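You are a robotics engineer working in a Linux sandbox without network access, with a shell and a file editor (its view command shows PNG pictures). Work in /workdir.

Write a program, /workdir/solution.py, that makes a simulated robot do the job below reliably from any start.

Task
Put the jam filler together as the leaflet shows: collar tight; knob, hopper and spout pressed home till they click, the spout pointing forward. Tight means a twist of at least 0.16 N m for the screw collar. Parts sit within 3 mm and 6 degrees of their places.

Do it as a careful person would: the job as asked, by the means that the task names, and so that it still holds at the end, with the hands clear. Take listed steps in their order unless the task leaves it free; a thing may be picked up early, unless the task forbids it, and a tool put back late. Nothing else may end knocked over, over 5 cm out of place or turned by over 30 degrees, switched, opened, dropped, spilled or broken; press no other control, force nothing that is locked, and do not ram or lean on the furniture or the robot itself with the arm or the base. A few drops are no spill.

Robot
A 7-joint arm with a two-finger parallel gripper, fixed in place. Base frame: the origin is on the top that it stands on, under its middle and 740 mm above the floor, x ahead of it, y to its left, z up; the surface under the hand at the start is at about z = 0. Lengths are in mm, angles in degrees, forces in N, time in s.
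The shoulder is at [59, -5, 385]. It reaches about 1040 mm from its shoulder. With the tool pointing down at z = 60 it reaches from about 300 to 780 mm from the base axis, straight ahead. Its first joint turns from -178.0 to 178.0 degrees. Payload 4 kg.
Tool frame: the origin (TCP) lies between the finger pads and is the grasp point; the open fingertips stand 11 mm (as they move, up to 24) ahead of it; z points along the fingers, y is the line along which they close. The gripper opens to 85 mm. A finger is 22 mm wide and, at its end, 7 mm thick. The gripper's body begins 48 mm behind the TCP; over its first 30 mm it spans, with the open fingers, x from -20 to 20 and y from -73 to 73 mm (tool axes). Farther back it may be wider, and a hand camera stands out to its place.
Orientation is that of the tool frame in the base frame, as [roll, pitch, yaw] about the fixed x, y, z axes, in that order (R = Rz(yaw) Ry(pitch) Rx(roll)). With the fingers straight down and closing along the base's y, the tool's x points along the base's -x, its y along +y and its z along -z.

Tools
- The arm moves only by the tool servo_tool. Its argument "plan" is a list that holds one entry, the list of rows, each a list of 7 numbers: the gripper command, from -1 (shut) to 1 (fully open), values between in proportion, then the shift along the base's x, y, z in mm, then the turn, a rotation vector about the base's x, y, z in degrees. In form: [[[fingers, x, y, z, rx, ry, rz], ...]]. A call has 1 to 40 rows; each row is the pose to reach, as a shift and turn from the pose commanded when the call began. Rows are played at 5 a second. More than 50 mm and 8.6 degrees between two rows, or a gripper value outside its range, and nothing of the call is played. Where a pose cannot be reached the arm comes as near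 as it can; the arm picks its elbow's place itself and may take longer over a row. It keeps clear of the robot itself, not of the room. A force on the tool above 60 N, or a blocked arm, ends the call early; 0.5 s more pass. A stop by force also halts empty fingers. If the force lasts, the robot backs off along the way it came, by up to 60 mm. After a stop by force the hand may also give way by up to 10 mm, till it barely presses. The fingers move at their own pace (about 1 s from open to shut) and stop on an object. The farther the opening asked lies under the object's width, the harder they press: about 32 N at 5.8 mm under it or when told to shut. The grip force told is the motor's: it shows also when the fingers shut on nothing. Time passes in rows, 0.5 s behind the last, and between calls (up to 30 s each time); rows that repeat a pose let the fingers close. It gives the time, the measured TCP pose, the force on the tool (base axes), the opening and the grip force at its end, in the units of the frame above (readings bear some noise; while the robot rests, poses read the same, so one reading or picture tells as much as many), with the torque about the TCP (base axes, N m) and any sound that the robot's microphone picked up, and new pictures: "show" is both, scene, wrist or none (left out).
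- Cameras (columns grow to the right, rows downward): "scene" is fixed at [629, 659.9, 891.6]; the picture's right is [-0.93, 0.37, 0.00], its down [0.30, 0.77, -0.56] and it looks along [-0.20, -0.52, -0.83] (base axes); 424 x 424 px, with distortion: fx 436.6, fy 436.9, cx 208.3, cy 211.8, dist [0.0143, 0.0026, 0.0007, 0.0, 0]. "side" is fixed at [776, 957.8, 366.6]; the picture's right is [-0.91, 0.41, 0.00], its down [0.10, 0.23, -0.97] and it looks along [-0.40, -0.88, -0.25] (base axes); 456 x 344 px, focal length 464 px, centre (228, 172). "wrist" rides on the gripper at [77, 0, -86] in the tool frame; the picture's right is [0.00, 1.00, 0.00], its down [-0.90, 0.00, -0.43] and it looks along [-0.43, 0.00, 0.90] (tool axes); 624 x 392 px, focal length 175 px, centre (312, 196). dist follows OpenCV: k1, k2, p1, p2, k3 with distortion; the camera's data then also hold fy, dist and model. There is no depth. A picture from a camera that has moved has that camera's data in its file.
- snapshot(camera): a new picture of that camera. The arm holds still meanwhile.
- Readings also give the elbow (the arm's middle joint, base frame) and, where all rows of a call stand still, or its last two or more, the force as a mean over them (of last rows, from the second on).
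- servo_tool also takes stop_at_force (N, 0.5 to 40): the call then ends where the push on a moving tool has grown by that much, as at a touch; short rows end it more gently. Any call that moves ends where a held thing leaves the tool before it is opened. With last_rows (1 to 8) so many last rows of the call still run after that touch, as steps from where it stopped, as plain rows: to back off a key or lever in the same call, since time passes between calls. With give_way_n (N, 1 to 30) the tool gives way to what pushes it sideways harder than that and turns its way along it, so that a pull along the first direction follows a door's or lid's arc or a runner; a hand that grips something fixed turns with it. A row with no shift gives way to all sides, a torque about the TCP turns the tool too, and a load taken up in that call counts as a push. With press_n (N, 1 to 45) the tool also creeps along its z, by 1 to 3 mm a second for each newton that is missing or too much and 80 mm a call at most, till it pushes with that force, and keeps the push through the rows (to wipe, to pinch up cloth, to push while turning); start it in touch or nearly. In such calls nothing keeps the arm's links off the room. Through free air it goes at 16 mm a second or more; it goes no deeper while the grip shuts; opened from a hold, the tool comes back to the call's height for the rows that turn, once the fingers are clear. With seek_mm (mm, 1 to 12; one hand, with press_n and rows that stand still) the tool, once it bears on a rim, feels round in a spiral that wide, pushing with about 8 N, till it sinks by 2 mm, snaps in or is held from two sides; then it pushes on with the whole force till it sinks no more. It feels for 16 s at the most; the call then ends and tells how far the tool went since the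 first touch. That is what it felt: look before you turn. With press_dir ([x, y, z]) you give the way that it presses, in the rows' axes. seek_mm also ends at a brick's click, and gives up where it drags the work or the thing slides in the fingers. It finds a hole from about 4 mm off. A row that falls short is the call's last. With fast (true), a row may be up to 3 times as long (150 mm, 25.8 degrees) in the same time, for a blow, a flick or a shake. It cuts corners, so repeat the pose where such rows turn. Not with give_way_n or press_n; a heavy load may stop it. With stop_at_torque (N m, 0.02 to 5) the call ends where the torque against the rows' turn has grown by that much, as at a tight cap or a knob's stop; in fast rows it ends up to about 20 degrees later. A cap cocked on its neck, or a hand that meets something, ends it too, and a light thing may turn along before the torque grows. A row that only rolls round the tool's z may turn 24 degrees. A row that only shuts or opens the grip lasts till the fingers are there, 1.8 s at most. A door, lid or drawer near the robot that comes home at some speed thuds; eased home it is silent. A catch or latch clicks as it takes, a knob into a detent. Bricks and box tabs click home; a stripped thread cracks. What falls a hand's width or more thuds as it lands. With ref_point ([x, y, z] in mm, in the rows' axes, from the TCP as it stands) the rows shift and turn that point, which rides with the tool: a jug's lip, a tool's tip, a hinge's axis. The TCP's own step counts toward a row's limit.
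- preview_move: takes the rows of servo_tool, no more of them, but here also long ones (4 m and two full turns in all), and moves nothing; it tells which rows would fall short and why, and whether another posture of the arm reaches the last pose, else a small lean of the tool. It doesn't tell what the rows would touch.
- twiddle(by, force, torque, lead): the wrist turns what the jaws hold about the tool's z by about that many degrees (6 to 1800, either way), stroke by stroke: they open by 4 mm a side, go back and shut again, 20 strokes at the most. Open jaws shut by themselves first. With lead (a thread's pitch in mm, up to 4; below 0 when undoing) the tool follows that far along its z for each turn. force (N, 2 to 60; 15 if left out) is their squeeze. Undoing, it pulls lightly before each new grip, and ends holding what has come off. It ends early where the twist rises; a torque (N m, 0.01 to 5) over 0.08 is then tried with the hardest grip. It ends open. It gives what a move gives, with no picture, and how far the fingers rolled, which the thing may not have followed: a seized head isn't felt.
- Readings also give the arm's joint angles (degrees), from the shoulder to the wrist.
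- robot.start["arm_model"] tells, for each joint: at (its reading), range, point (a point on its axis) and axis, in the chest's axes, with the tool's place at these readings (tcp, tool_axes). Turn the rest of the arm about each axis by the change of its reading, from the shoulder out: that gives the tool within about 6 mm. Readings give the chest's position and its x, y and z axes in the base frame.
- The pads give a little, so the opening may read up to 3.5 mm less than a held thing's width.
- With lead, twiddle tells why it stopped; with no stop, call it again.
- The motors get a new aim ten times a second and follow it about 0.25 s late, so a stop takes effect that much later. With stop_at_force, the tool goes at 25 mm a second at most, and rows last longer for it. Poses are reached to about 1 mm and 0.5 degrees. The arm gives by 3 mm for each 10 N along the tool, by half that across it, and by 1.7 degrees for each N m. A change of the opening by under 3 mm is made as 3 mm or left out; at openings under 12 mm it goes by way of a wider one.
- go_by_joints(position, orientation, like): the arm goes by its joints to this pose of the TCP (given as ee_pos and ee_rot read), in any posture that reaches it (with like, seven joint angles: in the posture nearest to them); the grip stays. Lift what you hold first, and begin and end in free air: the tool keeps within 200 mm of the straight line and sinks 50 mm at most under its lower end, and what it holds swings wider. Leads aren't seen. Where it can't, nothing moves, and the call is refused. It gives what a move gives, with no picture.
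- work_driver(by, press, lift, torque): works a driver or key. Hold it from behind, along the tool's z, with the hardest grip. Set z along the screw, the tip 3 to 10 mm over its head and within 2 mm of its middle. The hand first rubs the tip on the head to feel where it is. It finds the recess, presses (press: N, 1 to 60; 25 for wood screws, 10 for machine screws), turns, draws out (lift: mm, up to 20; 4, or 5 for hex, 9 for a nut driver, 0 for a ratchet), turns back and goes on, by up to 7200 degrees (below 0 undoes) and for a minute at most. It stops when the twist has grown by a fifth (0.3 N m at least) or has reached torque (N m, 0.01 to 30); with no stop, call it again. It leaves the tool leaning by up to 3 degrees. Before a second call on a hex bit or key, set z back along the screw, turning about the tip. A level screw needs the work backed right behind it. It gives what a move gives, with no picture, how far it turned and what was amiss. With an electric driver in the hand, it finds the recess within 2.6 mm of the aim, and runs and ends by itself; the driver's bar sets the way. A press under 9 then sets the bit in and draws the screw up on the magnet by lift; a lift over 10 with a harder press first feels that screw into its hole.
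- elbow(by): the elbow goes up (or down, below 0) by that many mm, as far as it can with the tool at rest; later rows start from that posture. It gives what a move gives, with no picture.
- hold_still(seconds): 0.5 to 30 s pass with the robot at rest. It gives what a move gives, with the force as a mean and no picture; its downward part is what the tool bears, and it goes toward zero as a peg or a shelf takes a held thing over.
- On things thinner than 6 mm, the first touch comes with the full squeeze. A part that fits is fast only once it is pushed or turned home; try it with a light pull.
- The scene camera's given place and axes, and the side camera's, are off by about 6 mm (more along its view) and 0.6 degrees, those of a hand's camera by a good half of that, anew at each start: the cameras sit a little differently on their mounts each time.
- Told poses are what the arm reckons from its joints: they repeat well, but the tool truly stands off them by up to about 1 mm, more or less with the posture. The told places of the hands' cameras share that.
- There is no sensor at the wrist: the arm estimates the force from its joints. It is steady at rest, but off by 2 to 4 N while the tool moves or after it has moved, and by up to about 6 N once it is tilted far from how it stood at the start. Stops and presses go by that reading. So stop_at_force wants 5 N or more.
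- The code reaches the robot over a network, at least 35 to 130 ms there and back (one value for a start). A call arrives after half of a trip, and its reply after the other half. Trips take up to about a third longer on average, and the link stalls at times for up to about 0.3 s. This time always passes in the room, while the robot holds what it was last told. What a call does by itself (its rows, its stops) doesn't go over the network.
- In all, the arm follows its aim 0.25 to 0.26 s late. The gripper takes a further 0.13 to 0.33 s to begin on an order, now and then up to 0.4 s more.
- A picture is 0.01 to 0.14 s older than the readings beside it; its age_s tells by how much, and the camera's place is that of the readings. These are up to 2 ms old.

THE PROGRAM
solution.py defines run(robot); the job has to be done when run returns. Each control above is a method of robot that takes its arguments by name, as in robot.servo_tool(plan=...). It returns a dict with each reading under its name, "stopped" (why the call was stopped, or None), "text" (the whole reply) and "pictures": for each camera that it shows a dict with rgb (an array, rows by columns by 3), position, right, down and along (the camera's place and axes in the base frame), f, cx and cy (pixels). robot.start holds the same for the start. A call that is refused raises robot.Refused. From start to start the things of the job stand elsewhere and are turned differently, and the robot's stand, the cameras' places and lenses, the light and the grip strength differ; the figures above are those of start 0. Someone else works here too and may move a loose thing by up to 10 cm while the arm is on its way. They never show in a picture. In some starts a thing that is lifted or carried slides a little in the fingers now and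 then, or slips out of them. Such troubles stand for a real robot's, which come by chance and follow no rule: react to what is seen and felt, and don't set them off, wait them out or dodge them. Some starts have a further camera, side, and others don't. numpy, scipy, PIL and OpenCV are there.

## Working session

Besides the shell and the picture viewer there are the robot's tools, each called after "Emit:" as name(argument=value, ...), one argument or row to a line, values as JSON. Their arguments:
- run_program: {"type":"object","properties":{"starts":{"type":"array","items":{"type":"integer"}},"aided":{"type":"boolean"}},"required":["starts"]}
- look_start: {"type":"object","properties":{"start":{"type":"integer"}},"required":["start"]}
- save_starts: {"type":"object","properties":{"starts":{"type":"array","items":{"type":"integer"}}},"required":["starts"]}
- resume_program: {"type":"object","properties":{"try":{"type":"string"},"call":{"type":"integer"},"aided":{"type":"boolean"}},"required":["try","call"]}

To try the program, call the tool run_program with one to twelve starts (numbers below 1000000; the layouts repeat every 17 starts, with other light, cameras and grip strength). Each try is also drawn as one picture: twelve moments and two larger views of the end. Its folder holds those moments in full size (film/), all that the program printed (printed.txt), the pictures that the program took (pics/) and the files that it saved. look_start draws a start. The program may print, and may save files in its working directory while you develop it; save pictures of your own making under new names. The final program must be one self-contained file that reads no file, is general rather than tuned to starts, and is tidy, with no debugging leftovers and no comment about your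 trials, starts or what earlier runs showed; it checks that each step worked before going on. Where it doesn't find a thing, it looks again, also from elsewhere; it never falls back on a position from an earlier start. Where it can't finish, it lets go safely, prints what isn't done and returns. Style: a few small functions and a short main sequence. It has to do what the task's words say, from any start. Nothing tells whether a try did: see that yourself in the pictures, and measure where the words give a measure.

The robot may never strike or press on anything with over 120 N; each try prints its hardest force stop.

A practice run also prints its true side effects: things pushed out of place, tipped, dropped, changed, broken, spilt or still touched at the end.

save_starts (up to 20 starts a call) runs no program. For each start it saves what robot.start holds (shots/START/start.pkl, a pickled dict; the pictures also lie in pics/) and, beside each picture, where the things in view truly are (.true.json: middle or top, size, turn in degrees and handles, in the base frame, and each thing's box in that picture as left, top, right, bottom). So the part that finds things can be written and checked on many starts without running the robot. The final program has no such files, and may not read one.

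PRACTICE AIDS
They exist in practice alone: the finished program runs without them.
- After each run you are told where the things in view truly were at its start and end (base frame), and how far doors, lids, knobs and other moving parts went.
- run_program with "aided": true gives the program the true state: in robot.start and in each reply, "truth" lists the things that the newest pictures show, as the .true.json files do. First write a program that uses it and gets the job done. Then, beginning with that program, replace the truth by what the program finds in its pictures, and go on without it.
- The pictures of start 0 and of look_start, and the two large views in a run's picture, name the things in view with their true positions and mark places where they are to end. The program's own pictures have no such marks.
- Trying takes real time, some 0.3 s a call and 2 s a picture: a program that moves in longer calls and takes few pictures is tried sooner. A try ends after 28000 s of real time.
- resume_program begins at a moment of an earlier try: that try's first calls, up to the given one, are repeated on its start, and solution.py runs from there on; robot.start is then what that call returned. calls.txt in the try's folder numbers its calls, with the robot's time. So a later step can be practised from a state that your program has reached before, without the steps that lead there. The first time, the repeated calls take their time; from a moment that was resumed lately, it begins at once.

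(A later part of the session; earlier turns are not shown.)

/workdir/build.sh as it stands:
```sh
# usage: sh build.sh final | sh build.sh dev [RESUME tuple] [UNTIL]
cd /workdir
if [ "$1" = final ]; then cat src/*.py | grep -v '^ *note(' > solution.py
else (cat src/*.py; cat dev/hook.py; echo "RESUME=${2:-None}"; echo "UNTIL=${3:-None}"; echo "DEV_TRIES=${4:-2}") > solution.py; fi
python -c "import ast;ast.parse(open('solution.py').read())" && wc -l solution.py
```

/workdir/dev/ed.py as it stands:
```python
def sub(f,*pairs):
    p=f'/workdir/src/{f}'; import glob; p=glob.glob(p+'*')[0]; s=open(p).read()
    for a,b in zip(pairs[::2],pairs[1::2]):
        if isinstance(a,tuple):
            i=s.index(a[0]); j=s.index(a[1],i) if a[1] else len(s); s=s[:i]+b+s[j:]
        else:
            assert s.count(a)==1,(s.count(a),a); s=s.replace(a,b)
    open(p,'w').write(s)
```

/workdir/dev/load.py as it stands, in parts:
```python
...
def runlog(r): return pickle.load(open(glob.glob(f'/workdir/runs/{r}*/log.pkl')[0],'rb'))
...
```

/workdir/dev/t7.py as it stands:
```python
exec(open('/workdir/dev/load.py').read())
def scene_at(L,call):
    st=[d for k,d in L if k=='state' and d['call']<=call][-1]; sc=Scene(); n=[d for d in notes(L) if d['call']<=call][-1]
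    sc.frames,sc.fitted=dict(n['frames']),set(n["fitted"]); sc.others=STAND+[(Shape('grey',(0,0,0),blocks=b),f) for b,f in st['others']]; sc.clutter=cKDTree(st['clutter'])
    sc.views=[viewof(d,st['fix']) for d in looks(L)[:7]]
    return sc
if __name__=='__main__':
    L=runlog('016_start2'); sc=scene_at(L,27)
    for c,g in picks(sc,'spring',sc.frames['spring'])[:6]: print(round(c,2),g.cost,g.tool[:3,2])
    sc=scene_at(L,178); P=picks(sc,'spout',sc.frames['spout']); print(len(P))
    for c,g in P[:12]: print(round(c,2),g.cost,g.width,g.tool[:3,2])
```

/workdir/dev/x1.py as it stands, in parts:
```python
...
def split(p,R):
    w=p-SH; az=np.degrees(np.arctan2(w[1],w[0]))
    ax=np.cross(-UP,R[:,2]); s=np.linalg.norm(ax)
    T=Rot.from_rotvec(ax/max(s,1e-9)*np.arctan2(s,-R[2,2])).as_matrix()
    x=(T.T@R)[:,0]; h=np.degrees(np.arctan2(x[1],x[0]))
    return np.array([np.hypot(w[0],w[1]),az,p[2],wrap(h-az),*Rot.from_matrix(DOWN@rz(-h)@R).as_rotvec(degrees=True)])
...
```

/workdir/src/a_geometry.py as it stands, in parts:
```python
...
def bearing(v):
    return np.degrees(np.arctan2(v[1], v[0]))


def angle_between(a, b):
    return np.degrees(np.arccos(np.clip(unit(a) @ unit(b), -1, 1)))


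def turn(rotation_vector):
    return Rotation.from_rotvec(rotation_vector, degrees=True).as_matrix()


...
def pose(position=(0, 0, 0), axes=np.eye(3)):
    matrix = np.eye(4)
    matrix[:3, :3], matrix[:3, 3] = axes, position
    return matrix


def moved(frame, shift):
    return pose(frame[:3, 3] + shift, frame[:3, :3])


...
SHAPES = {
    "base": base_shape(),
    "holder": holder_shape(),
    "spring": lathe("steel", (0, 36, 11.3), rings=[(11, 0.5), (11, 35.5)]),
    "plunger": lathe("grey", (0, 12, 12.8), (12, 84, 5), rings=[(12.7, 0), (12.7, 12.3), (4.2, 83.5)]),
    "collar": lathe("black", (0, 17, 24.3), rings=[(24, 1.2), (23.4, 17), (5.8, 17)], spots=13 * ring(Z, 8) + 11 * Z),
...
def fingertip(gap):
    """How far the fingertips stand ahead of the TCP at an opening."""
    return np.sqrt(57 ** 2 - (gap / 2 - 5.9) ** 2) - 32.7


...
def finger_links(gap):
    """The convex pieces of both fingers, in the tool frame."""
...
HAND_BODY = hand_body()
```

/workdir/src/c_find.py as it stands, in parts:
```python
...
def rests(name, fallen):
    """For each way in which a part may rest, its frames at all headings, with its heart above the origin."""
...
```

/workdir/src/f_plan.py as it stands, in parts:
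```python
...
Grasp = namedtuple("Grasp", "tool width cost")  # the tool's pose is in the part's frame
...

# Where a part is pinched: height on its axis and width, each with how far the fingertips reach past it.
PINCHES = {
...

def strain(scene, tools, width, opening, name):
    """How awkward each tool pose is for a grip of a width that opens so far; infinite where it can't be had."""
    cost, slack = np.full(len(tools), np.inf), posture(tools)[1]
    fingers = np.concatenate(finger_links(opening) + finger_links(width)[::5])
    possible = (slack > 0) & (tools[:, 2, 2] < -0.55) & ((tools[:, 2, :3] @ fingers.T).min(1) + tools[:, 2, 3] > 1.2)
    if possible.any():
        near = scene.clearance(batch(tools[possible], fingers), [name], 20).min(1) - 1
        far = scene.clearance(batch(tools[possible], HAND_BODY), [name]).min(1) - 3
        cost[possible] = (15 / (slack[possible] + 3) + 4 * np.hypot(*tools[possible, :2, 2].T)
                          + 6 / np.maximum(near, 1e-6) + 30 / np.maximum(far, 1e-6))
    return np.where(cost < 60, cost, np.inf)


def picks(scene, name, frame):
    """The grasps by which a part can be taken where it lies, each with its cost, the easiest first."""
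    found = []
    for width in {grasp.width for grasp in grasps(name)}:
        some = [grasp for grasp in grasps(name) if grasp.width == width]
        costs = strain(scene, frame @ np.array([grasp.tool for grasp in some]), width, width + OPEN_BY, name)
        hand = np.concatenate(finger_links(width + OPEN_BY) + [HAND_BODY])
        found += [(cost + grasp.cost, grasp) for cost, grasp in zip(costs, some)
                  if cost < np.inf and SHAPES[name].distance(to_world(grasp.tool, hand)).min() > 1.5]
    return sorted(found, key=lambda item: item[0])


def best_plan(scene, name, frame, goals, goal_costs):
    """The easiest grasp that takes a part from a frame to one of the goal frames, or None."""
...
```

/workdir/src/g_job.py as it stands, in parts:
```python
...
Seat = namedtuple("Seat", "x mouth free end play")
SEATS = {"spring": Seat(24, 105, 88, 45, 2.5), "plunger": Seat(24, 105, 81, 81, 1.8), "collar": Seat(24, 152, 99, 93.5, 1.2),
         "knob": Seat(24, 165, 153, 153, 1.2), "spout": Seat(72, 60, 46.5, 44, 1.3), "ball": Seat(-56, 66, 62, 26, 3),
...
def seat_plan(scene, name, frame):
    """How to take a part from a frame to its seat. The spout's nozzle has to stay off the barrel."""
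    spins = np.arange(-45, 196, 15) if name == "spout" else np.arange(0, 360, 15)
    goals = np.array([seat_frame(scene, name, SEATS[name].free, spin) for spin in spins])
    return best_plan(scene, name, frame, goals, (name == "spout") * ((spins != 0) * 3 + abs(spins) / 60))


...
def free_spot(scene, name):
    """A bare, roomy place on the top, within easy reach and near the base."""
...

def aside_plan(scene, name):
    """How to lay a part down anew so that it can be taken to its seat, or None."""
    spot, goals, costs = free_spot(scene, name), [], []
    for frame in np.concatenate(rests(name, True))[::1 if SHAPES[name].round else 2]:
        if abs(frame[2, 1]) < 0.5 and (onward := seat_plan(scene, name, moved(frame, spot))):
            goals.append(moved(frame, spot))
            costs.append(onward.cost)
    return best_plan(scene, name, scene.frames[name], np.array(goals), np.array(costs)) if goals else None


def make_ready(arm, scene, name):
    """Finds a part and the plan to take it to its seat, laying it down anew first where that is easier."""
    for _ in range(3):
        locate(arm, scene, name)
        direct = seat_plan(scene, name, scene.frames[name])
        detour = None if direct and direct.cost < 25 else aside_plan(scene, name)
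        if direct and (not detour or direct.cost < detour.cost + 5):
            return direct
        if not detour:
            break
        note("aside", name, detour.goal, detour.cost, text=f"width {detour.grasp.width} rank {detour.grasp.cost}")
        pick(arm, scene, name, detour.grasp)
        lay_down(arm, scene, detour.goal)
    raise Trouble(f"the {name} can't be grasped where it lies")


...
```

```bash
cd /workdir; cat > /tmp/e1.py <<'E'
exec(open('/workdir/dev/ed.py').read())
sub('f_', ('# Where a part is pinched', 'def strain'), '''# Where a part is pinched, the best first: the height on its axis, its width there, how far the fingertips
# reach past that point, and how far beside the pads' middle it lies. The hopper's 5 mm are its wall.
PINCHES = {
    "spring": [(30, 22.7, 7, 0), (30, 22.7, 7, 6), (18, 22.7, 6, 0), (28, 22.7, 2, 0)],
    "plunger": [(72, 10, 11, 0), (48, 10, 5, 0), (48, 10, 4, 6), (6, 25.6, 6, 0), (45, 10, 0, 0)],
    "collar": [(11, 48.8, 7, 0), (11, 48.8, 3, 0), (8.5, 48.8, 4, 6), (9, 48.8, 0, 0)],
    "knob": [(20, 38, 6, 0), (20, 38, 2, 0), (20, 38, 4, 6), (5, 20, 4, 6)],
    "ball": [(9, 18, 6.5, 0), (9, 18, 4, 0), (9, 18, 2, 0)],
    "hopper": [(88, 5, 10, 0), (95, 5, 3, 7), (10, 32, 7, 0)],
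    "lid": [(29, 23.7, 12, 0), (29, 23.7, 7, 0), (29, 23.7, 2, 0)],
    "spout": [(25, 23, 6, 0), (23, 23, 1, 0), (22, 23, -1, 0), (25, 23, -1, 0), (28, 23, 5, 6)],
}
OPEN_BY, RELEASE_BY = 14, 8


def pinches(point, closing, width, depth, cost, aside=0, count=24):
    """Grasps from all round that close along one line on a point."""
    approaches = turn(np.outer(np.arange(count) * 360 / count, closing)) @ (Z if abs(closing[2]) < 0.5 else X)
    return [Grasp(pose(point, np.c_[np.cross(y, z), y, z]) @ pose((x, 0, depth - fingertip(width))), width, cost)
            for z in approaches for y in (closing, -closing) for x in {aside, -aside}]


@cache
def grasps(name):
    """The ways to hold a part. The spout is held by its hexagon or, only to be moved, lengthwise or by its nozzle."""
    found = []
    for rank, (height, width, depth, aside) in enumerate(PINCHES[name]):
        for spin in np.arange(0, 180, 6 if name == "spout" else 15):
            closing = turn(spin * Z) @ Y
            if name == "spout":
                across = round(width * np.cos(np.radians((spin + 30) % 60 - 30)))
                found += pinches(height * Z, closing, across, depth, 0.5 * rank, aside, 48)
            else:
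                for offset in (-43, 43) if width == 5 else (0,):
                    found += pinches(height * Z + offset * closing, closing, width, depth, 0.5 * rank, aside)
    for rank, depth in enumerate((4, 2, 0) if name == "spout" else ()):
        found += pinches(np.array([0, -4, 29]), Z, 58, depth + 3, 2 + rank / 2)
        found += pinches(np.array([0, -24, 54]), Z, 8, depth, 3 + rank / 2)
    return found


''',
'''        hand = np.concatenate(finger_links(width + OPEN_BY) + [HAND_BODY])
''','''        hand = np.concatenate(finger_links(width + OPEN_BY) + finger_links(width + 7)[::5] + [HAND_BODY])
''')
sub('g_','Seat(24, 105, 88, 45, 2.5)','Seat(24, 105, 91, 45, 2.5)')
E
python /tmp/e1.py
cat > dev/t14.py <<'E'
# can the planner get every part from every fallen rest to its seat?
exec(open('/workdir/dev/t7.py').read().split("if __name__")[0])
import sys
L=runlog(sys.argv[1]); states={d['step'][1]:d['call'] for k,d in L if k=='state'}
for name in sys.argv[2:]:
    sc=scene_at(L,states[name]); spot=free_spot(sc,name)
    for way,att in enumerate(rests(name,True)):
        for F in att[::10]:
            sc.frames[name]=moved(F,spot+[20,10,0]); t=time.time(); out=f"{name} tilt {angle_between(F[:3,2],Z):.0f} yaw {bearing(F[:3,2]):.0f}:"
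            for _ in range(3):
                d=seat_plan(sc,name,sc.frames[name]); a=None if d and d.cost<25 else aside_plan(sc,name)
                if d and (not a or d.cost<a.cost+5):
                    out+=f" SEAT cost {d.cost:.1f} rank {d.grasp.cost} tilts {angle_between((sc.frames[name]@d.grasp.tool)[:3,2],-Z):.0f},{angle_between((d.goal@d.grasp.tool)[:3,2],-Z):.0f}"; break
                if not a: out+=' NONE'; break
                out+=f" aside cost {a.cost:.1f} rank {a.grasp.cost} to {angle_between(a.goal[:3,2],Z):.0f} tilts {angle_between((sc.frames[name]@a.grasp.tool)[:3,2],-Z):.0f},{angle_between((a.goal@a.grasp.tool)[:3,2],-Z):.0f};"; sc.frames[name]=a.goal
            print(out,f"{time.time()-t:.0f}s",flush=True)
E
(python dev/t14.py 020_start1 spring plunger collar lid > /tmp/a.txt 2>&1 & python dev/t14.py 020_start1 knob hopper spout ball > /tmp/b.txt 2>&1; wait); cat /tmp/a.txt /tmp/b.txt
```

```text
spring tilt 0 yaw 0: SEAT cost 3.2 rank 0.0 tilts 0,0 2s
spring tilt 90 yaw 0: aside cost 14.3 rank 0.0 to 90 tilts 0,0; SEAT cost 11.4 rank 1.5 tilts 45,45 5s
spring tilt 90 yaw 120: SEAT cost 17.9 rank 1.5 tilts 45,45 0s
spring tilt 90 yaw -120: SEAT cost 12.6 rank 1.5 tilts 45,45 0s
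plunger tilt 0 yaw 0: SEAT cost 2.8 rank 0.0 tilts 0,0 3s
plunger tilt 96 yaw 0: aside cost 14.6 rank 0.5 to 96 tilts 6,6; SEAT cost 10.4 rank 1.0 tilts 51,45 5s
plunger tilt 96 yaw 120: aside cost 14.6 rank 0.5 to 96 tilts 6,6; SEAT cost 10.4 rank 1.0 tilts 51,45 4s
plunger tilt 96 yaw -120: SEAT cost 13.4 rank 1.0 tilts 51,45 0s
collar tilt 0 yaw 0: SEAT cost 7.0 rank 0.5 tilts 0,0 1s
collar tilt 180 yaw 0: NONE 7s
collar tilt 90 yaw 0: SEAT cost 12.8 rank 1.0 tilts 47,45 0s
collar tilt 90 yaw 120: SEAT cost 12.1 rank 1.0 tilts 47,45 0s
collar tilt 90 yaw -120: SEAT cost 10.3 rank 0.0 tilts 47,45 0s
lid tilt 0 yaw 0: SEAT cost 3.1 rank 0.0 tilts 0,0 1s
lid tilt 180 yaw 0: NONE 8s
lid tilt 130 yaw 0: NONE 8s
lid tilt 130 yaw 120: NONE 8s
lid tilt 130 yaw -120: NONE 9s
knob tilt 0 yaw 0: SEAT cost 3.0 rank 0.0 tilts 0,0 2s
knob tilt 180 yaw 0: NONE 21s
knob tilt 90 yaw 0: SEAT cost 12.7 rank 0.5 tilts 47,45 0s
knob tilt 90 yaw 120: SEAT cost 11.8 rank 1.0 tilts 47,45 0s
knob tilt 90 yaw -120: SEAT cost 9.6 rank 0.5 tilts 47,45 0s
knob tilt 60 yaw 0: SEAT cost 7.1 rank 0.0 tilts 15,45 0s
knob tilt 60 yaw 120: SEAT cost 7.0 rank 0.0 tilts 15,45 0s
knob tilt 60 yaw -120: SEAT cost 7.0 rank 0.0 tilts 15,45 0s
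hopper tilt 0 yaw 0: SEAT cost 2.9 rank 0.0 tilts 0,0 1s
hopper tilt 180 yaw 0: aside cost 20.3 rank 1.0 to 90 tilts 45,52; SEAT cost 9.8 rank 0.5 tilts 47,45 22s
hopper tilt 90 yaw 0: aside cost 13.0 rank 1.0 to 90 tilts 0,0; SEAT cost 9.2 rank 0.5 tilts 45,45 20s
hopper tilt 90 yaw 120: SEAT cost 12.1 rank 0.5 tilts 52,45 0s
hopper tilt 90 yaw -120: SEAT cost 9.5 rank 0.5 tilts 47,45 0s
spout tilt 90 yaw 0: aside cost 19.6 rank 0.0 to 90 tilts 1,1; SEAT cost 16.6 rank 1.5 tilts 45,45 14s
spout tilt 90 yaw 120: SEAT cost 18.1 rank 1.5 tilts 38,53 0s
spout tilt 90 yaw -120: SEAT cost 19.4 rank 1.5 tilts 38,53 0s
spout tilt 90 yaw 180: SEAT cost 11.1 rank 1.5 tilts 53,38 1s
spout tilt 90 yaw -60: SEAT cost 14.7 rank 1.5 tilts 53,38 0s
spout tilt 90 yaw 60: SEAT cost 12.6 rank 1.5 tilts 38,53 0s
spout tilt 90 yaw 0: SEAT cost 19.9 rank 1.5 tilts 38,53 0s
spout tilt 90 yaw 120: SEAT cost 20.0 rank 1.5 tilts 38,53 0s
spout tilt 90 yaw -120: SEAT cost 15.6 rank 1.5 tilts 45,45 0s
ball tilt 0 yaw 0: SEAT cost 5.0 rank 0.5 tilts 0,0 0s
```

```bash
cd /workdir; cat > /tmp/e1.py <<'E'
exec(open('/workdir/dev/ed.py').read())
sub('f_', '[(30, 22.7, 7, 0), (30, 22.7, 7, 6), (18, 22.7, 6, 0), (28, 22.7, 2, 0)]','[(30, 22.7, 7, 0), (28, 22.7, 2, 0), (18, 22.7, 6, 0)]',
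', (28, 23, 5, 6)]',']')
sub('g_',('def aside_plan','def make_ready'),'''def aside_plan(scene, name):
    """How to lay a part down anew so that it can be taken to its seat, or None."""
    spot, goals, costs = free_spot(scene, name), [], []
    spins = [pose(axes=turn(spin * Z)) for spin in range(0, 360, 15 if SHAPES[name].round else 360)]
    for frame in [moved(frame, spot) for way in rests(name, True) for frame in way[::2] if abs(frame[2, 1]) < 0.5]:
        if onward := seat_plan(scene, name, frame):
            goals += [frame @ spin for spin in spins]
            costs += [onward.cost] * len(spins)
    return best_plan(scene, name, scene.frames[name], np.array(goals), np.array(costs)) if goals else None


''')
E
python /tmp/e1.py
(python dev/t14.py 020_start1 spring plunger collar > /tmp/a.txt 2>&1 & python dev/t14.py 020_start1 knob hopper > /tmp/b.txt 2>&1; wait); cat /tmp/a.txt /tmp/b.txt
```

```text
spring tilt 0 yaw 0: SEAT cost 3.2 rank 0.0 tilts 0,0 1s
spring tilt 90 yaw 0: aside cost 13.3 rank 0.0 to 90 tilts 0,0; SEAT cost 10.5 rank 0.5 tilts 45,45 2s
spring tilt 90 yaw 120: SEAT cost 16.9 rank 0.5 tilts 45,45 0s
spring tilt 90 yaw -120: SEAT cost 11.6 rank 0.5 tilts 45,45 0s
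plunger tilt 0 yaw 0: SEAT cost 2.8 rank 0.0 tilts 0,0 2s
plunger tilt 96 yaw 0: aside cost 14.7 rank 0.5 to 96 tilts 6,6; SEAT cost 10.5 rank 1.0 tilts 51,45 2s
plunger tilt 96 yaw 120: aside cost 14.6 rank 0.5 to 96 tilts 6,6; SEAT cost 10.5 rank 1.0 tilts 51,45 2s
plunger tilt 96 yaw -120: SEAT cost 13.4 rank 1.0 tilts 51,45 0s
collar tilt 0 yaw 0: SEAT cost 7.0 rank 0.5 tilts 0,0 1s
collar tilt 180 yaw 0: aside cost 20.1 rank 1.0 to 90 tilts 45,45; SEAT cost 10.3 rank 0.0 tilts 45,45 5s
collar tilt 90 yaw 0: SEAT cost 12.8 rank 1.0 tilts 47,45 0s
collar tilt 90 yaw 120: SEAT cost 12.1 rank 1.0 tilts 47,45 0s
collar tilt 90 yaw -120: SEAT cost 10.3 rank 0.0 tilts 47,45 0s
knob tilt 0 yaw 0: SEAT cost 3.0 rank 0.0 tilts 0,0 2s
knob tilt 180 yaw 0: aside cost 19.1 rank 1.0 to 90 tilts 45,45; SEAT cost 8.9 rank 0.0 tilts 45,45 11s
knob tilt 90 yaw 0: SEAT cost 12.7 rank 0.5 tilts 47,45 0s
knob tilt 90 yaw 120: SEAT cost 11.8 rank 1.0 tilts 47,45 0s
knob tilt 90 yaw -120: SEAT cost 9.6 rank 0.5 tilts 47,45 0s
knob tilt 60 yaw 0: SEAT cost 7.1 rank 0.0 tilts 15,45 0s
knob tilt 60 yaw 120: SEAT cost 7.0 rank 0.0 tilts 15,45 0s
knob tilt 60 yaw -120: SEAT cost 7.0 rank 0.0 tilts 15,45 0s
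hopper tilt 0 yaw 0: SEAT cost 2.9 rank 0.0 tilts 0,0 1s
hopper tilt 180 yaw 0: aside cost 19.3 rank 1.0 to 90 tilts 45,47; SEAT cost 9.3 rank 0.5 tilts 47,45 6s
hopper tilt 90 yaw 0: aside cost 13.0 rank 1.0 to 90 tilts 0,0; SEAT cost 9.2 rank 0.5 tilts 45,45 6s
hopper tilt 90 yaw 120: SEAT cost 12.1 rank 0.5 tilts 52,45 0s
hopper tilt 90 yaw -120: SEAT cost 9.5 rank 0.5 tilts 47,45 0s
```

```bash
cd /workdir; sh build.sh dev None None 3
```

```text
1406 solution.py
```

Emit:
run_program(
  starts=[0,5,7,9,12,13],
  aided=true,
)

```text
start 0: the program ran to its end; ended at 419 s after 177 calls; force stops 0; side effects: none; picture: runs/021_start0/film.png
truly, at the start (base frame, mm): jam filler base middle [541.0, 83.0, 53.0], turned -134.0 degrees; spring middle [343.0, -83.0, 18.0], turned 155.0 degrees; plunger middle [571.0, -39.0, 42.0], turned -93.0 degrees; valve ball middle [359.0, 173.0, 9.0], turned 83.0 degrees; hopper lid middle [444.0, 287.0, 17.0], turned 15.0 degrees; screw collar middle [409.0, -177.0, 9.0], turned 79.0 degrees; red plunger knob middle [351.0, 31.0, 14.0], turned -23.0 degrees; spout middle [642.0, 298.0, 7.0], turned 30.0 degrees; jam hopper middle [730.0, 144.0, 60.0], turned 57.0 degrees; parts holder middle [642.0, 209.0, 13.0], turned -137.0 degrees
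truly, at the end (base frame, mm): jam filler base middle [541.0, 83.0, 53.0], turned -134.0 degrees; spring middle [524.0, 63.0, 63.0], turned -107.0 degrees; plunger middle [524.0, 66.0, 123.0], turned 180.0 degrees; valve ball middle [359.0, 173.0, 9.0], turned 83.0 degrees; hopper lid middle [444.0, 287.0, 17.0], turned 15.0 degrees; screw collar middle [524.0, 65.0, 102.0], turned -94.0 degrees; red plunger knob middle [351.0, 31.0, 14.0], turned -23.0 degrees; spout middle [642.0, 298.0, 7.0], turned 30.0 degrees; jam hopper middle [730.0, 144.0, 60.0], turned 57.0 degrees; leaflet middle [698.0, -130.0, 133.0], turned -137.0 degrees; parts holder middle [642.0, 209.0, 13.0], turned -137.0 degrees; gingerbread chimney middle [318.0, -149.0, 20.0], turned -135.0 degrees; gingerbread roof middle [211.0, -93.0, 10.0], turned -135.0 degrees; door gable middle [291.0, -284.0, 62.0], turned -135.0 degrees; gingerbread wall middle [261.0, -254.0, 40.0], turned -135.0 degrees; gingerbread wall middle [231.0, -224.0, 40.0], turned -135.0 degrees
collar: the collar doesn't sit in its place
collar: the collar isn't where it was
collar: the collar isn't where it was
Not done: install collar, install knob, install spout, install ball, install hopper, install lid

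start 5: the program ran to its end; ended at 1103 s after 570 calls; force stops 0; side effects: none; picture: runs/021_start5/film.png
truly, at the start (base frame, mm): jam filler base middle [548.0, 106.0, 53.0], turned 44.0 degrees; spring middle [479.0, -49.0, 18.0], turned 23.0 degrees; plunger middle [392.0, 49.0, 42.0], turned 44.0 degrees; valve ball middle [545.0, 347.0, 9.0], turned -167.0 degrees; hopper lid middle [440.0, 273.0, 17.0], turned 112.0 degrees; screw collar middle [565.0, -49.0, 9.0], turned 122.0 degrees; red plunger knob middle [411.0, -144.0, 14.0], turned -27.0 degrees; spout middle [676.0, 44.0, 7.0], turned 44.0 degrees; jam hopper middle [761.0, 176.0, 60.0], turned 34.0 degrees; gingerbread roof middle [247.0, -57.0, 10.0], turned -135.0 degrees
truly, at the end (base frame, mm): jam filler base middle [548.0, 106.0, 53.0], turned 44.0 degrees; plunger middle [566.0, 124.0, 123.0], turned 94.0 degrees; valve ball middle [509.0, 70.0, 35.0], turned 162.0 degrees; hopper lid middle [440.0, 273.0, 17.0], turned 112.0 degrees; screw collar middle [566.0, 123.0, 102.0], turned -26.0 degrees; red plunger knob middle [566.0, 124.0, 167.0], turned 58.0 degrees; spout middle [618.0, 137.0, 74.0], turned 40.0 degrees; jam hopper middle [761.0, 176.0, 60.0], turned 34.0 degrees; leaflet middle [720.0, -105.0, 133.0], turned -135.0 degrees; gingerbread chimney middle [354.0, -113.0, 20.0], turned -135.0 degrees; gingerbread roof middle [247.0, -57.0, 10.0], turned -135.0 degrees; door gable middle [326.0, -248.0, 62.0], turned -135.0 degrees; gingerbread wall middle [267.0, -189.0, 40.0], turned -135.0 degrees; gingerbread wall middle [296.0, -219.0, 40.0], turned -135.0 degrees; window gable middle [356.0, -278.0, 62.0], turned -135.0 degrees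; parts holder middle [719.0, 238.0, 13.0], turned -146.0 degrees
knob: the arm didn't get there (stopped in row 12: the held thing left the tool; the commanded pose is now the measured one)
knob: the knob doesn't sit in its place
spout: the arm didn't get there (None)
spout: the spout didn't click
ball: the ball doesn't sit in its place
ball: the ball wasn't found
ball: the ball wasn't found
Not done: install ball, install hopper, install lid

start 7: the program ran to its end; ended at 565 s after 228 calls; force stops 0; side effects: ginger man tipped; ginger man was pushed out of place; picture: runs/021_start7/film.png
truly, at the start (base frame, mm): jam filler base middle [265.0, -650.0, 53.0], turned 140.0 degrees; spring middle [317.0, -556.0, 18.0], turned -67.0 degrees; plunger middle [145.0, -674.0, 42.0], turned -42.0 degrees; valve ball middle [263.0, -466.0, 9.0], turned -48.0 degrees; hopper lid middle [492.0, -501.0, 17.0], turned -146.0 degrees; screw collar middle [30.0, -565.0, 9.0], turned 136.0 degrees; red plunger knob middle [433.0, -604.0, 14.0], turned 144.0 degrees; spout middle [347.0, -433.0, 7.0], turned -46.0 degrees; jam hopper middle [394.0, -814.0, 50.0], turned 100.0 degrees; window gable middle [-136.0, -426.0, 62.0], turned 135.0 degrees; door gable middle [-107.0, -397.0, 62.0], turned 135.0 degrees; gingerbread wall middle [-77.0, -367.0, 40.0], turned 135.0 degrees; gingerbread wall middle [-47.0, -337.0, 40.0], turned 135.0 degrees; biscuit rack middle [-92.0, -382.0, 10.0], turned 135.0 degrees; gingerbread chimney middle [28.0, -424.0, 20.0], turned 135.0 degrees; leaflet middle [-402.0, -353.0, 133.0], turned 135.0 degrees
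truly, at the end (base frame, mm): jam filler base middle [265.0, -650.0, 53.0], turned 139.0 degrees; spring middle [247.0, -634.0, 63.0], turned 113.0 degrees; plunger middle [247.0, -633.0, 123.0], turned 87.0 degrees; valve ball middle [263.0, -466.0, 9.0], turned -48.0 degrees; hopper lid middle [492.0, -501.0, 17.0], turned -146.0 degrees; screw collar middle [246.0, -633.0, 102.0], turned 136.0 degrees; red plunger knob middle [247.0, -633.0, 167.0], turned 99.0 degrees; spout middle [347.0, -433.0, 7.0], turned -46.0 degrees; jam hopper middle [394.0, -814.0, 50.0], turned 100.0 degrees; iced cake board middle [-216.0, -166.0, 11.0], turned 135.0 degrees; gingerbread fence middle [-331.0, 2.0, 29.0], turned 135.0 degrees; biscuit rack middle [-391.0, -58.0, 10.0], turned 135.0 degrees; gingerbread man middle [-407.0, -42.0, 23.0], turned 118.0 degrees; leaflet middle [-402.0, -353.0, 133.0], turned 135.0 degrees; gingerbread wall middle [-47.0, -337.0, 40.0], turned 135.0 degrees; gingerbread wall middle [-77.0, -367.0, 40.0], turned 135.0 degrees
spout: the spout isn't where it was
spout: the spout isn't where it was
spout: the spout isn't where it was
Not done: install spout, install ball, install hopper, install lid

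start 9: the program ran to its end; ended at 651 s after 325 calls; force stops 0; side effects: none; picture: runs/021_start9/film.png
truly, at the start (base frame, mm): jam filler base middle [586.0, -377.0, 53.0], turned 165.0 degrees; spring middle [372.0, -447.0, 18.0], turned 97.0 degrees; plunger middle [425.0, -189.0, 42.0], turned -94.0 degrees; valve ball middle [535.0, -257.0, 9.0], turned 176.0 degrees; hopper lid middle [652.0, -159.0, 17.0], turned -84.0 degrees; screw collar middle [535.0, -146.0, 9.0], turned -47.0 degrees; red plunger knob middle [395.0, -249.0, 14.0], turned -35.0 degrees; spout middle [738.0, -147.0, 8.0], turned -152.0 degrees; jam hopper middle [796.0, -269.0, 60.0], turned -77.0 degrees; gingerbread chimney middle [270.0, -330.0, 20.0], turned 180.0 degrees; gingerbread wall middle [155.0, -322.0, 40.0], turned 180.0 degrees; door gable middle [155.0, -406.0, 62.0], turned 180.0 degrees; gingerbread wall middle [155.0, -364.0, 40.0], turned 180.0 degrees; window gable middle [155.0, -448.0, 62.0], turned 180.0 degrees; gingerbread roof middle [234.0, -215.0, 10.0], turned 180.0 degrees; biscuit rack middle [155.0, -385.0, 10.0], turned 180.0 degrees
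truly, at the end (base frame, mm): jam filler base middle [586.0, -377.0, 53.0], turned 165.0 degrees; spring middle [563.0, -373.0, 63.0], turned -57.0 degrees; plunger middle [562.0, -371.0, 123.0], turned 72.0 degrees; valve ball middle [535.0, -257.0, 9.0], turned 176.0 degrees; hopper lid middle [652.0, -159.0, 17.0], turned -84.0 degrees; screw collar middle [562.0, -371.0, 102.0], turned -29.0 degrees; red plunger knob middle [562.0, -371.0, 167.0], turned -11.0 degrees; spout middle [742.0, -147.0, 17.0], turned 108.0 degrees; jam hopper middle [796.0, -269.0, 60.0], turned -77.0 degrees; parts holder middle [773.0, -251.0, 13.0], turned -169.0 degrees
knob: the knob isn't where it was
spout: the spout doesn't go in
spout: the spout isn't where it was
spout: the spout isn't where it was
Not done: install spout, install ball, install hopper, install lid

start 12: the program ran to its end; ended at 645 s after 307 calls; force stops 0; side effects: none; picture: runs/021_start12/film.png
truly, at the start (base frame, mm): jam filler base middle [298.0, 623.0, 53.0], turned -87.0 degrees; spring middle [140.0, 492.0, 18.0], turned -38.0 degrees; plunger middle [235.0, 460.0, 42.0], turned -55.0 degrees; valve ball middle [122.0, 729.0, 9.0], turned 85.0 degrees; hopper lid middle [83.0, 593.0, 17.0], turned 120.0 degrees; screw collar middle [299.0, 434.0, 9.0], turned 12.0 degrees; red plunger knob middle [382.0, 465.0, 14.0], turned -58.0 degrees; spout middle [131.0, 815.0, 11.0], turned 175.0 degrees; jam hopper middle [275.0, 792.0, 60.0], turned 174.0 degrees; gingerbread chimney middle [280.0, 320.0, 20.0], turned -90.0 degrees; door gable middle [356.0, 205.0, 62.0], turned -90.0 degrees; gingerbread wall middle [272.0, 205.0, 40.0], turned -90.0 degrees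; gingerbread wall middle [314.0, 205.0, 40.0], turned -90.0 degrees; window gable middle [398.0, 205.0, 62.0], turned -90.0 degrees; gingerbread roof middle [165.0, 284.0, 10.0], turned -90.0 degrees; biscuit rack middle [335.0, 205.0, 10.0], turned -90.0 degrees
truly, at the end (base frame, mm): jam filler base middle [298.0, 623.0, 53.0], turned -87.0 degrees; spring middle [301.0, 599.0, 63.0], turned 97.0 degrees; plunger middle [299.0, 598.0, 123.0], turned -83.0 degrees; valve ball middle [295.0, 678.0, 35.0], turned -8.0 degrees; hopper lid middle [83.0, 593.0, 17.0], turned 120.0 degrees; screw collar middle [299.0, 598.0, 102.0], turned -10.0 degrees; red plunger knob middle [299.0, 598.0, 167.0], turned -125.0 degrees; spout middle [275.0, 549.0, 74.0], turned -88.0 degrees; jam hopper middle [275.0, 792.0, 60.0], turned 174.0 degrees; parts holder middle [265.0, 805.0, 13.0], turned -90.0 degrees; leaflet middle [537.0, 574.0, 133.0], turned -91.0 degrees; gingerbread chimney middle [280.0, 320.0, 20.0], turned -90.0 degrees
hopper: the arm didn't get there (None)
hopper: the arm didn't get there (None)
hopper: the arm didn't get there (None)
Not done: install hopper, install lid

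start 13: the program ran to its end; ended at 513 s after 201 calls; force stops 0; side effects: none; picture: runs/021_start13/film.png
truly, at the start (base frame, mm): jam filler base middle [315.0, 483.0, 53.0], turned -88.0 degrees; spring middle [425.0, 390.0, 18.0], turned -97.0 degrees; plunger middle [437.0, 441.0, 42.0], turned 144.0 degrees; valve ball middle [134.0, 656.0, 9.0], turned 82.0 degrees; hopper lid middle [156.0, 409.0, 17.0], turned 28.0 degrees; screw collar middle [179.0, 287.0, 9.0], turned -150.0 degrees; red plunger knob middle [344.0, 272.0, 14.0], turned -49.0 degrees; spout middle [393.0, 733.0, -13.0], turned 171.0 degrees; jam hopper middle [390.0, 655.0, 60.0], turned 90.0 degrees; window gable middle [448.0, 55.0, 62.0], turned -90.0 degrees; door gable middle [406.0, 55.0, 62.0], turned -90.0 degrees; leaflet middle [575.0, 456.0, 133.0], turned -90.0 degrees; gingerbread chimney middle [330.0, 170.0, 20.0], turned -90.0 degrees; gingerbread wall middle [364.0, 55.0, 40.0], turned -90.0 degrees; gingerbread wall middle [322.0, 55.0, 40.0], turned -90.0 degrees; biscuit rack middle [385.0, 55.0, 10.0], turned -90.0 degrees
truly, at the end (base frame, mm): jam filler base middle [315.0, 483.0, 53.0], turned -88.0 degrees; spring middle [315.0, 458.0, 63.0], turned 177.0 degrees; plunger middle [316.0, 457.0, 123.0], turned 55.0 degrees; valve ball middle [134.0, 656.0, 9.0], turned 82.0 degrees; hopper lid middle [156.0, 409.0, 17.0], turned 28.0 degrees; screw collar middle [315.0, 458.0, 102.0], turned -151.0 degrees; red plunger knob middle [316.0, 457.0, 167.0], turned 53.0 degrees; spout middle [393.0, 733.0, -13.0], turned 171.0 degrees; jam hopper middle [390.0, 655.0, 60.0], turned 90.0 degrees; parts holder middle [315.0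, 655.0, 13.0], turned -90.0 degrees; leaflet middle [575.0, 456.0, 133.0], turned -90.0 degrees
spout: the spout can't be grasped where it lies
spout: the spout can't be grasped where it lies
spout: the spout can't be grasped where it lies
Not done: install spout, install ball, install hopper, install lid
```

```bash
cd /workdir; tail -n 32 runs/021_start0/trace.txt | cut -c1-190; echo; tail -n 28 runs/021_start7/trace.txt | cut -c1-190
```

```text
101 420s lower collar 45.44  True [ 0.  -0.2] [0.2, 0.1, -0.3]
106 431s lower collar 44.94  True [ 0.2 -0.1] [0.8, -0.3, 0.6]
111 441s lower collar 44.94  True [0.8 0.5] [1.5, -0.9, 0.2]
116 451s lower collar 45.04  True [ 0.5 -0.2] [0.7, 0.3, 0.9]
121 460s lower collar 45.14  True [ 0.3 -0.2] [0.8, 0.4, 0.1]
124 466s held collar 0.41 err [ 0.9  0.3 -9.2] tilt 6/6 d [0.3 0.8 1.4] 48.9
124 467s refit base 0.36 err [ 0.6  1.1 -2.1] tilt 0/0 yaw 0.2 
124 467s refit plunger 0.17 err [ 1.6  2.3 -3.9] tilt 0/0 
126 471s held collar 0.41 err [ 0.8  0.7 -8.7] tilt 0/1 d [-0.  -0.2  0. ] 48.9
126 471s refit base 0.38 err [ 0.7  1.1 -2.2] tilt 0/0 yaw 0.2 
126 471s refit plunger -0.02 err [ 2.7  2.3 -3.9] tilt 0/0 
131 484s lower collar -1.07  False [-0.5 -0. ] [1.4, 0.0, 0.9]
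137 497s refit base 0.36 err [ 0.8  0.7 -2.5] tilt 0/0 yaw 0.2 
137 497s seated collar 0.50 err [ 0.8  1.1 -6.2] tilt 0/0 d [-0.4 -0.3 -0.2] paint 0.95
140 504s refit base 0.43 err [ 0.9  0.5 -2.7] tilt 0/0 yaw 0.2 
145 578s twiddle collar 121.00  fingers rolled: 600.0 | strokes: 5
148 644s twiddle collar 120.30  fingers rolled: 470.0 | strokes: 5 | stopped: the twist at the wrist rose to the torque asked for
151 662s twiddle collar 122.80  fingers rolled: 1.0 | strokes: 2 | stopped: the twist at the wrist rose to the torque asked for
157 672s refit base 0.46 err [ 0.8  0.8 -2.8] tilt 0/0 yaw 0.2 
157 672s seated collar 0.48 err [ 1.1  1.4 -6. ] tilt 0/0 d [-0.1 -0.1 -3.7] paint 0.95
collar: the collar doesn't sit in its place
163 681s close collar 0.03 err [ 15.6  -2.9 -49.5] tilt 0/0 
163 682s wider collar 0.44 err [ 1.   1.3 -6.8] tilt 1/0 
163 683s plan collar 11.25  tilt 45 width 48.8 rank 0.0
166 690s hover collar 0.41 err [ 0.7  8.1 -6.8] tilt 1/0 d [-0.3  6.9  0. ] 
collar: the collar isn't where it was
172 701s close collar 0.06 err [  2.1 -24.7 -34.1] tilt 90/0 
172 703s wider collar 0.45 err [ 0.8  1.1 -7.1] tilt 1/0 
172 703s plan collar 11.28  tilt 45 width 48.8 rank 0.0
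175 712s hover collar 0.40 err [ 0.2 10.3 -7.1] tilt 1/0 d [-0.5  9.1  0. ] 
collar: the collar isn't where it was
Not done: install collar, install knob, install spout, install ball, install hopper, install lid

146 631s refit plunger 0.16 err [-2.8 -1.6 -2.3] tilt 0/0 
151 640s lower knob -1.01  False [ 0.5 -0. ] [-0.4, -1.0, 0.6]
157 649s refit base 0.50 err [-1.3 -0.5 -0.5] tilt 0/0 yaw 0.4 
157 650s seated knob 0.46 err [-0.7 -0.6 -1. ] tilt 0/0 d [-0.3  0.2  0.1] paint 0.95
160 654s refit base 0.48 err [-1.2 -0.5 -0.5] tilt 0/0 yaw 0.4 
166      * ['heard: snap'] None [246.9, -637.2, 205.1] 0.0
166 664s push knob 24.00  True [-1.7, 2.4, 24.6]
171 674s refit base 0.50 err [-1.3 -0.5 -0.5] tilt 0/0 yaw 0.3 
171 674s seated knob 0.47 err [-2.  -1.5 -0.8] tilt 0/0 d [-0.6  0.4 -0.8] paint 0.95
--- 171 install spout
177 694s close spout 0.05 err [-433.5  128.2  -20.8] tilt 87/90 yaw -92.7 
177 701s wider spout 0.20 err [-583.9  210.9   -1.6] tilt 66/90 yaw -2.8 
183 728s close spout 0.14 err [-605.2  268.4   -2.3] tilt 68/90 yaw -39.2 
189 746s close spout 0.16 err [-605.6  263.3    9.2] tilt 104/90 yaw -131.7 
189 748s plan spout 12.76  tilt 53 width 23 rank 1.5
192 758s hover spout 0.18 err [-590.7  247.7    9.2] tilt 104/90 yaw -121.4 d [ 14.9 -15.6   0. ] 
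spout: the spout isn't where it was
200 775s close spout 0.16 err [-562.8  222.2   11.1] tilt 108/90 yaw 161.3 
206 798s close spout 0.16 err [-610.   266.1    9.3] tilt 109/90 yaw -148.3 
212 820s close spout 0.16 err [-604.1  266.9   -3.6] tilt 68/90 yaw -34.0 
212 821s plan spout 10.16  tilt 30 width 22 rank 1.5
215 832s hover spout 0.22 err [-600.2  243.1   -3.6] tilt 68/90 yaw -23.6 d [  3.8 -23.7   0. ] 
spout: the spout isn't where it was
223 854s close spout 0.15 err [-603.5  264.2    6.6] tilt 96/90 yaw -112.9 
223 855s plan spout 12.26  tilt 53 width 23 rank 1.5
226 867s hover spout 0.21 err [-590.   241.2    6.6] tilt 96/90 yaw -104.9 d [ 13.5 -23.    0. ] 
spout: the spout isn't where it was
Not done: install spout, install ball, install hopper, install lid
```

```bash
cd /workdir; head -n 52 runs/021_start0/trace.txt | cut -c1-150; echo; head -n 14 runs/021_start7/trace.txt | cut -c1-150; for s in 5 9 12 13; do echo $s; grep -m2 'refit base' runs/021_start$s/trace.txt | cut -c1-150; done
```

```text
--- 0 survey base
 15  37s survey base 0.31 err [ 1.7  1.8 -0.5] tilt 0/0 yaw 0.3 
 15  48s survey holder 0.31 err [ 0.7 -0.  -8. ] tilt 0/0 
 15  60s survey hopper 0.44 err [0.8 1.4 0. ] tilt 0/0 
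 15  71s survey lid 0.36 err [2.6 0.7 0. ] tilt 0/0 
 15  80s survey collar 0.40 err [ 4.7  5.5 -0.5] tilt 0/0 
 15  89s survey knob 0.41 err [4.1 3.  0. ] tilt 0/0 
 15  97s survey ball 0.30 err [4.7 1.2 0. ] tilt 0/0 
 15 110s survey plunger 0.28 err [1.3 1.7 0. ] tilt 0/0 
 15 159s survey spout 0.18 err [ 2.3  3.2 -4.5] tilt 78/81 yaw 15.7 
 15 170s survey spring 0.08 err [2.4 1.1 0. ] tilt 0/0 
 23 216s refit base 0.21 err [ 1.6  1.8 -0.7] tilt 0/0 yaw 0.3 
 23 225s wider base 0.21 err [ 1.6  1.8 -0.7] tilt 0/0 yaw 0.3 
--- 23 install spring
 27 243s close spring 0.08 err [0.6 1.2 0. ] tilt 0/0 
 27 244s plan spring 4.58  tilt 0 width 22.7 rank 0.0
 30 250s hover spring 0.27 err [-2.6 -2.2  0. ] tilt 0/0 d [-3.2 -3.5  0. ] 
 39 274s held spring 0.37 err [ 0.1  1.9 -9.4] tilt 3/0 d [ 0.3  0.2 -7.7] 22.4
 39 274s refit base 0.40 err [ 1.8  0.9 -0.9] tilt 0/0 yaw 0.3 
 41 279s held spring 0.37 err [ 0.1  2.1 -9.5] tilt 0/3 d [-0.   0.3  0. ] 22.4
 41 280s refit base 0.39 err [ 1.7  0.4 -1.2] tilt 0/0 yaw 0.3 
 45 289s lower spring 3.97  True [0.1 0.1] [0.5, 0.5, 0.6]
 49 298s refit base 0.45 err [ 1.   0.8 -1.4] tilt 0/0 yaw 0.3 
 49 298s seated spring 0.20 err [ 3.2  2.  -0.8] tilt 0/0 d [ 1.9 -1.3  0. ] paint 0.18
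--- 49 install plunger
 53 308s close plunger 0.30 err [1.3 0.7 0. ] tilt 0/0 
 53 309s plan plunger 2.87  tilt 0 width 10 rank 0.0
 56 316s hover plunger 0.34 err [3.  0.7 0. ] tilt 0/0 d [1.7 0.1 0. ] 
 65 334s held plunger 0.25 err [ 0.4 -1.5  0. ] tilt 1/0 d [ 0.1 -0.2 -0.1] 10.0
 65 335s refit base 0.44 err [ 0.9  0.4 -1.5] tilt 0/0 yaw 0.3 
 67 338s held plunger 0.29 err [ 0.9 -1.  -0.4] tilt 0/1 d [ 0.1 -0.4 -0.1] 10.0
 67 339s refit base 0.44 err [ 0.9  0.1 -1.7] tilt 0/0 yaw 0.3 
 72 349s lower plunger 1.00  True [ 0.4 -0.4] [0.1, -1.6, 1.4]
 78 364s refit base 0.43 err [ 0.7  0.6 -1.9] tilt 0/0 yaw 0.3 
 78 364s seated plunger 0.22 err [ 1.8  1.1 -3.6] tilt 0/0 d [ 0.6  0.9 -2.2] paint 0.95
--- 78 install collar
 82 374s close collar 0.26 err [ 1.   1.6 -0.5] tilt 0/0 
 82 375s plan collar 6.52  tilt 0 width 48.8 rank 0.5
 85 382s hover collar 0.38 err [-0.9 -1.3 -0.5] tilt 0/0 d [-1.9 -2.9  0. ] 
 94 406s held collar 0.38 err [-0.2 -1.5 -9.8] tilt 2/0 d [  0.6   1.  -10. ] 48.9
 94 406s refit base 0.37 err [ 0.7  0.9 -2. ] tilt 0/0 yaw 0.3 
 94 406s refit plunger 0.14 err [ 1.5  1.3 -3.7] tilt 0/0 
 96 410s held collar 0.39 err [ -0.1  -1.2 -10.5] tilt 0/2 d [-0.3 -0.3  0.1] 48.9
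 96 410s refit base 0.37 err [ 0.4  0.9 -2.1] tilt 0/0 yaw 0.2 
 96 411s refit plunger 0.04 err [ 1.7  2.4 -3.8] tilt 0/0 
101 420s lower collar 45.44  True [ 0.  -0.2] [0.2, 0.1, -0.3]
106 431s lower collar 44.94  True [ 0.2 -0.1] [0.8, -0.3, 0.6]
111 441s lower collar 44.94  True [0.8 0.5] [1.5, -0.9, 0.2]
116 451s lower collar 45.04  True [ 0.5 -0.2] [0.7, 0.3, 0.9]
121 460s lower collar 45.14  True [ 0.3 -0.2] [0.8, 0.4, 0.1]
124 466s held collar 0.41 err [ 0.9  0.3 -9.2] tilt 6/6 d [0.3 0.8 1.4] 48.9
124 467s refit base 0.36 err [ 0.6  1.1 -2.1] tilt 0/0 yaw 0.2 

--- 0 survey base
 15  49s survey base 0.34 err [-0.5 -0.9 -0.5] tilt 0/0 yaw -0.3 
 15  61s survey holder 0.41 err [-1.4  0.2 -8. ] tilt 0/0 
 15  74s survey hopper 0.45 err [-0.9  0.1  0. ] tilt 0/0 
 15  86s survey lid 0.41 err [-3.4 -2.2  0. ] tilt 0/0 
 15  95s survey collar 0.44 err [ 2.4 -2.9 -0.5] tilt 0/0 
 15 103s survey knob 0.50 err [-2.4 -1.2  0. ] tilt 0/0 
 15 110s survey ball 0.41 err [-0.6 -3.   0. ] tilt 0/0 
 15 123s survey plunger 0.31 err [-0.1 -1.6  0. ] tilt 0/0 
 15 162s survey spout 0.05 err [-389.7   35.2   -2. ] tilt 88/90 yaw 75.9 
 15 165s survey spring 0.17 err [-1.3 -2.5  0. ] tilt 0/0 
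 23 213s refit base 0.38 err [-0.8 -0.9 -0.5] tilt 0/0 yaw -0.4 
--- 23 install spring
 27 226s close spring 0.10 err [-0.4 -1.3  0. ] tilt 0/0 
5
 23 210s refit base 0.39 err [ 0.3  1.6 -0.3] tilt 0/0 yaw 0.0 
 39 249s refit base 0.43 err [ 0.1  1.7 -0.3] tilt 0/0 yaw 0.0 
9
 23 230s refit base 0.21 err [ 0.9  0.9 -0.2] tilt 0/0 yaw 0.3 
 39 284s refit base 0.43 err [ 1.   1.4 -0. ] tilt 0/0 yaw 0.3 
12
 23 226s refit base 0.36 err [-1.   1.7 -0.4] tilt 0/0 yaw -0.1 
 39 270s refit base 0.44 err [-1.1  1.6 -0.4] tilt 0/0 yaw -0.1 
13
 23 223s refit base 0.33 err [ 0.5 -1.4 -0.1] tilt 0/0 yaw -0.3 
 39 270s refit base 0.47 err [ 0.3 -1.5 -0.1] tilt 0/0 yaw -0.3 
```

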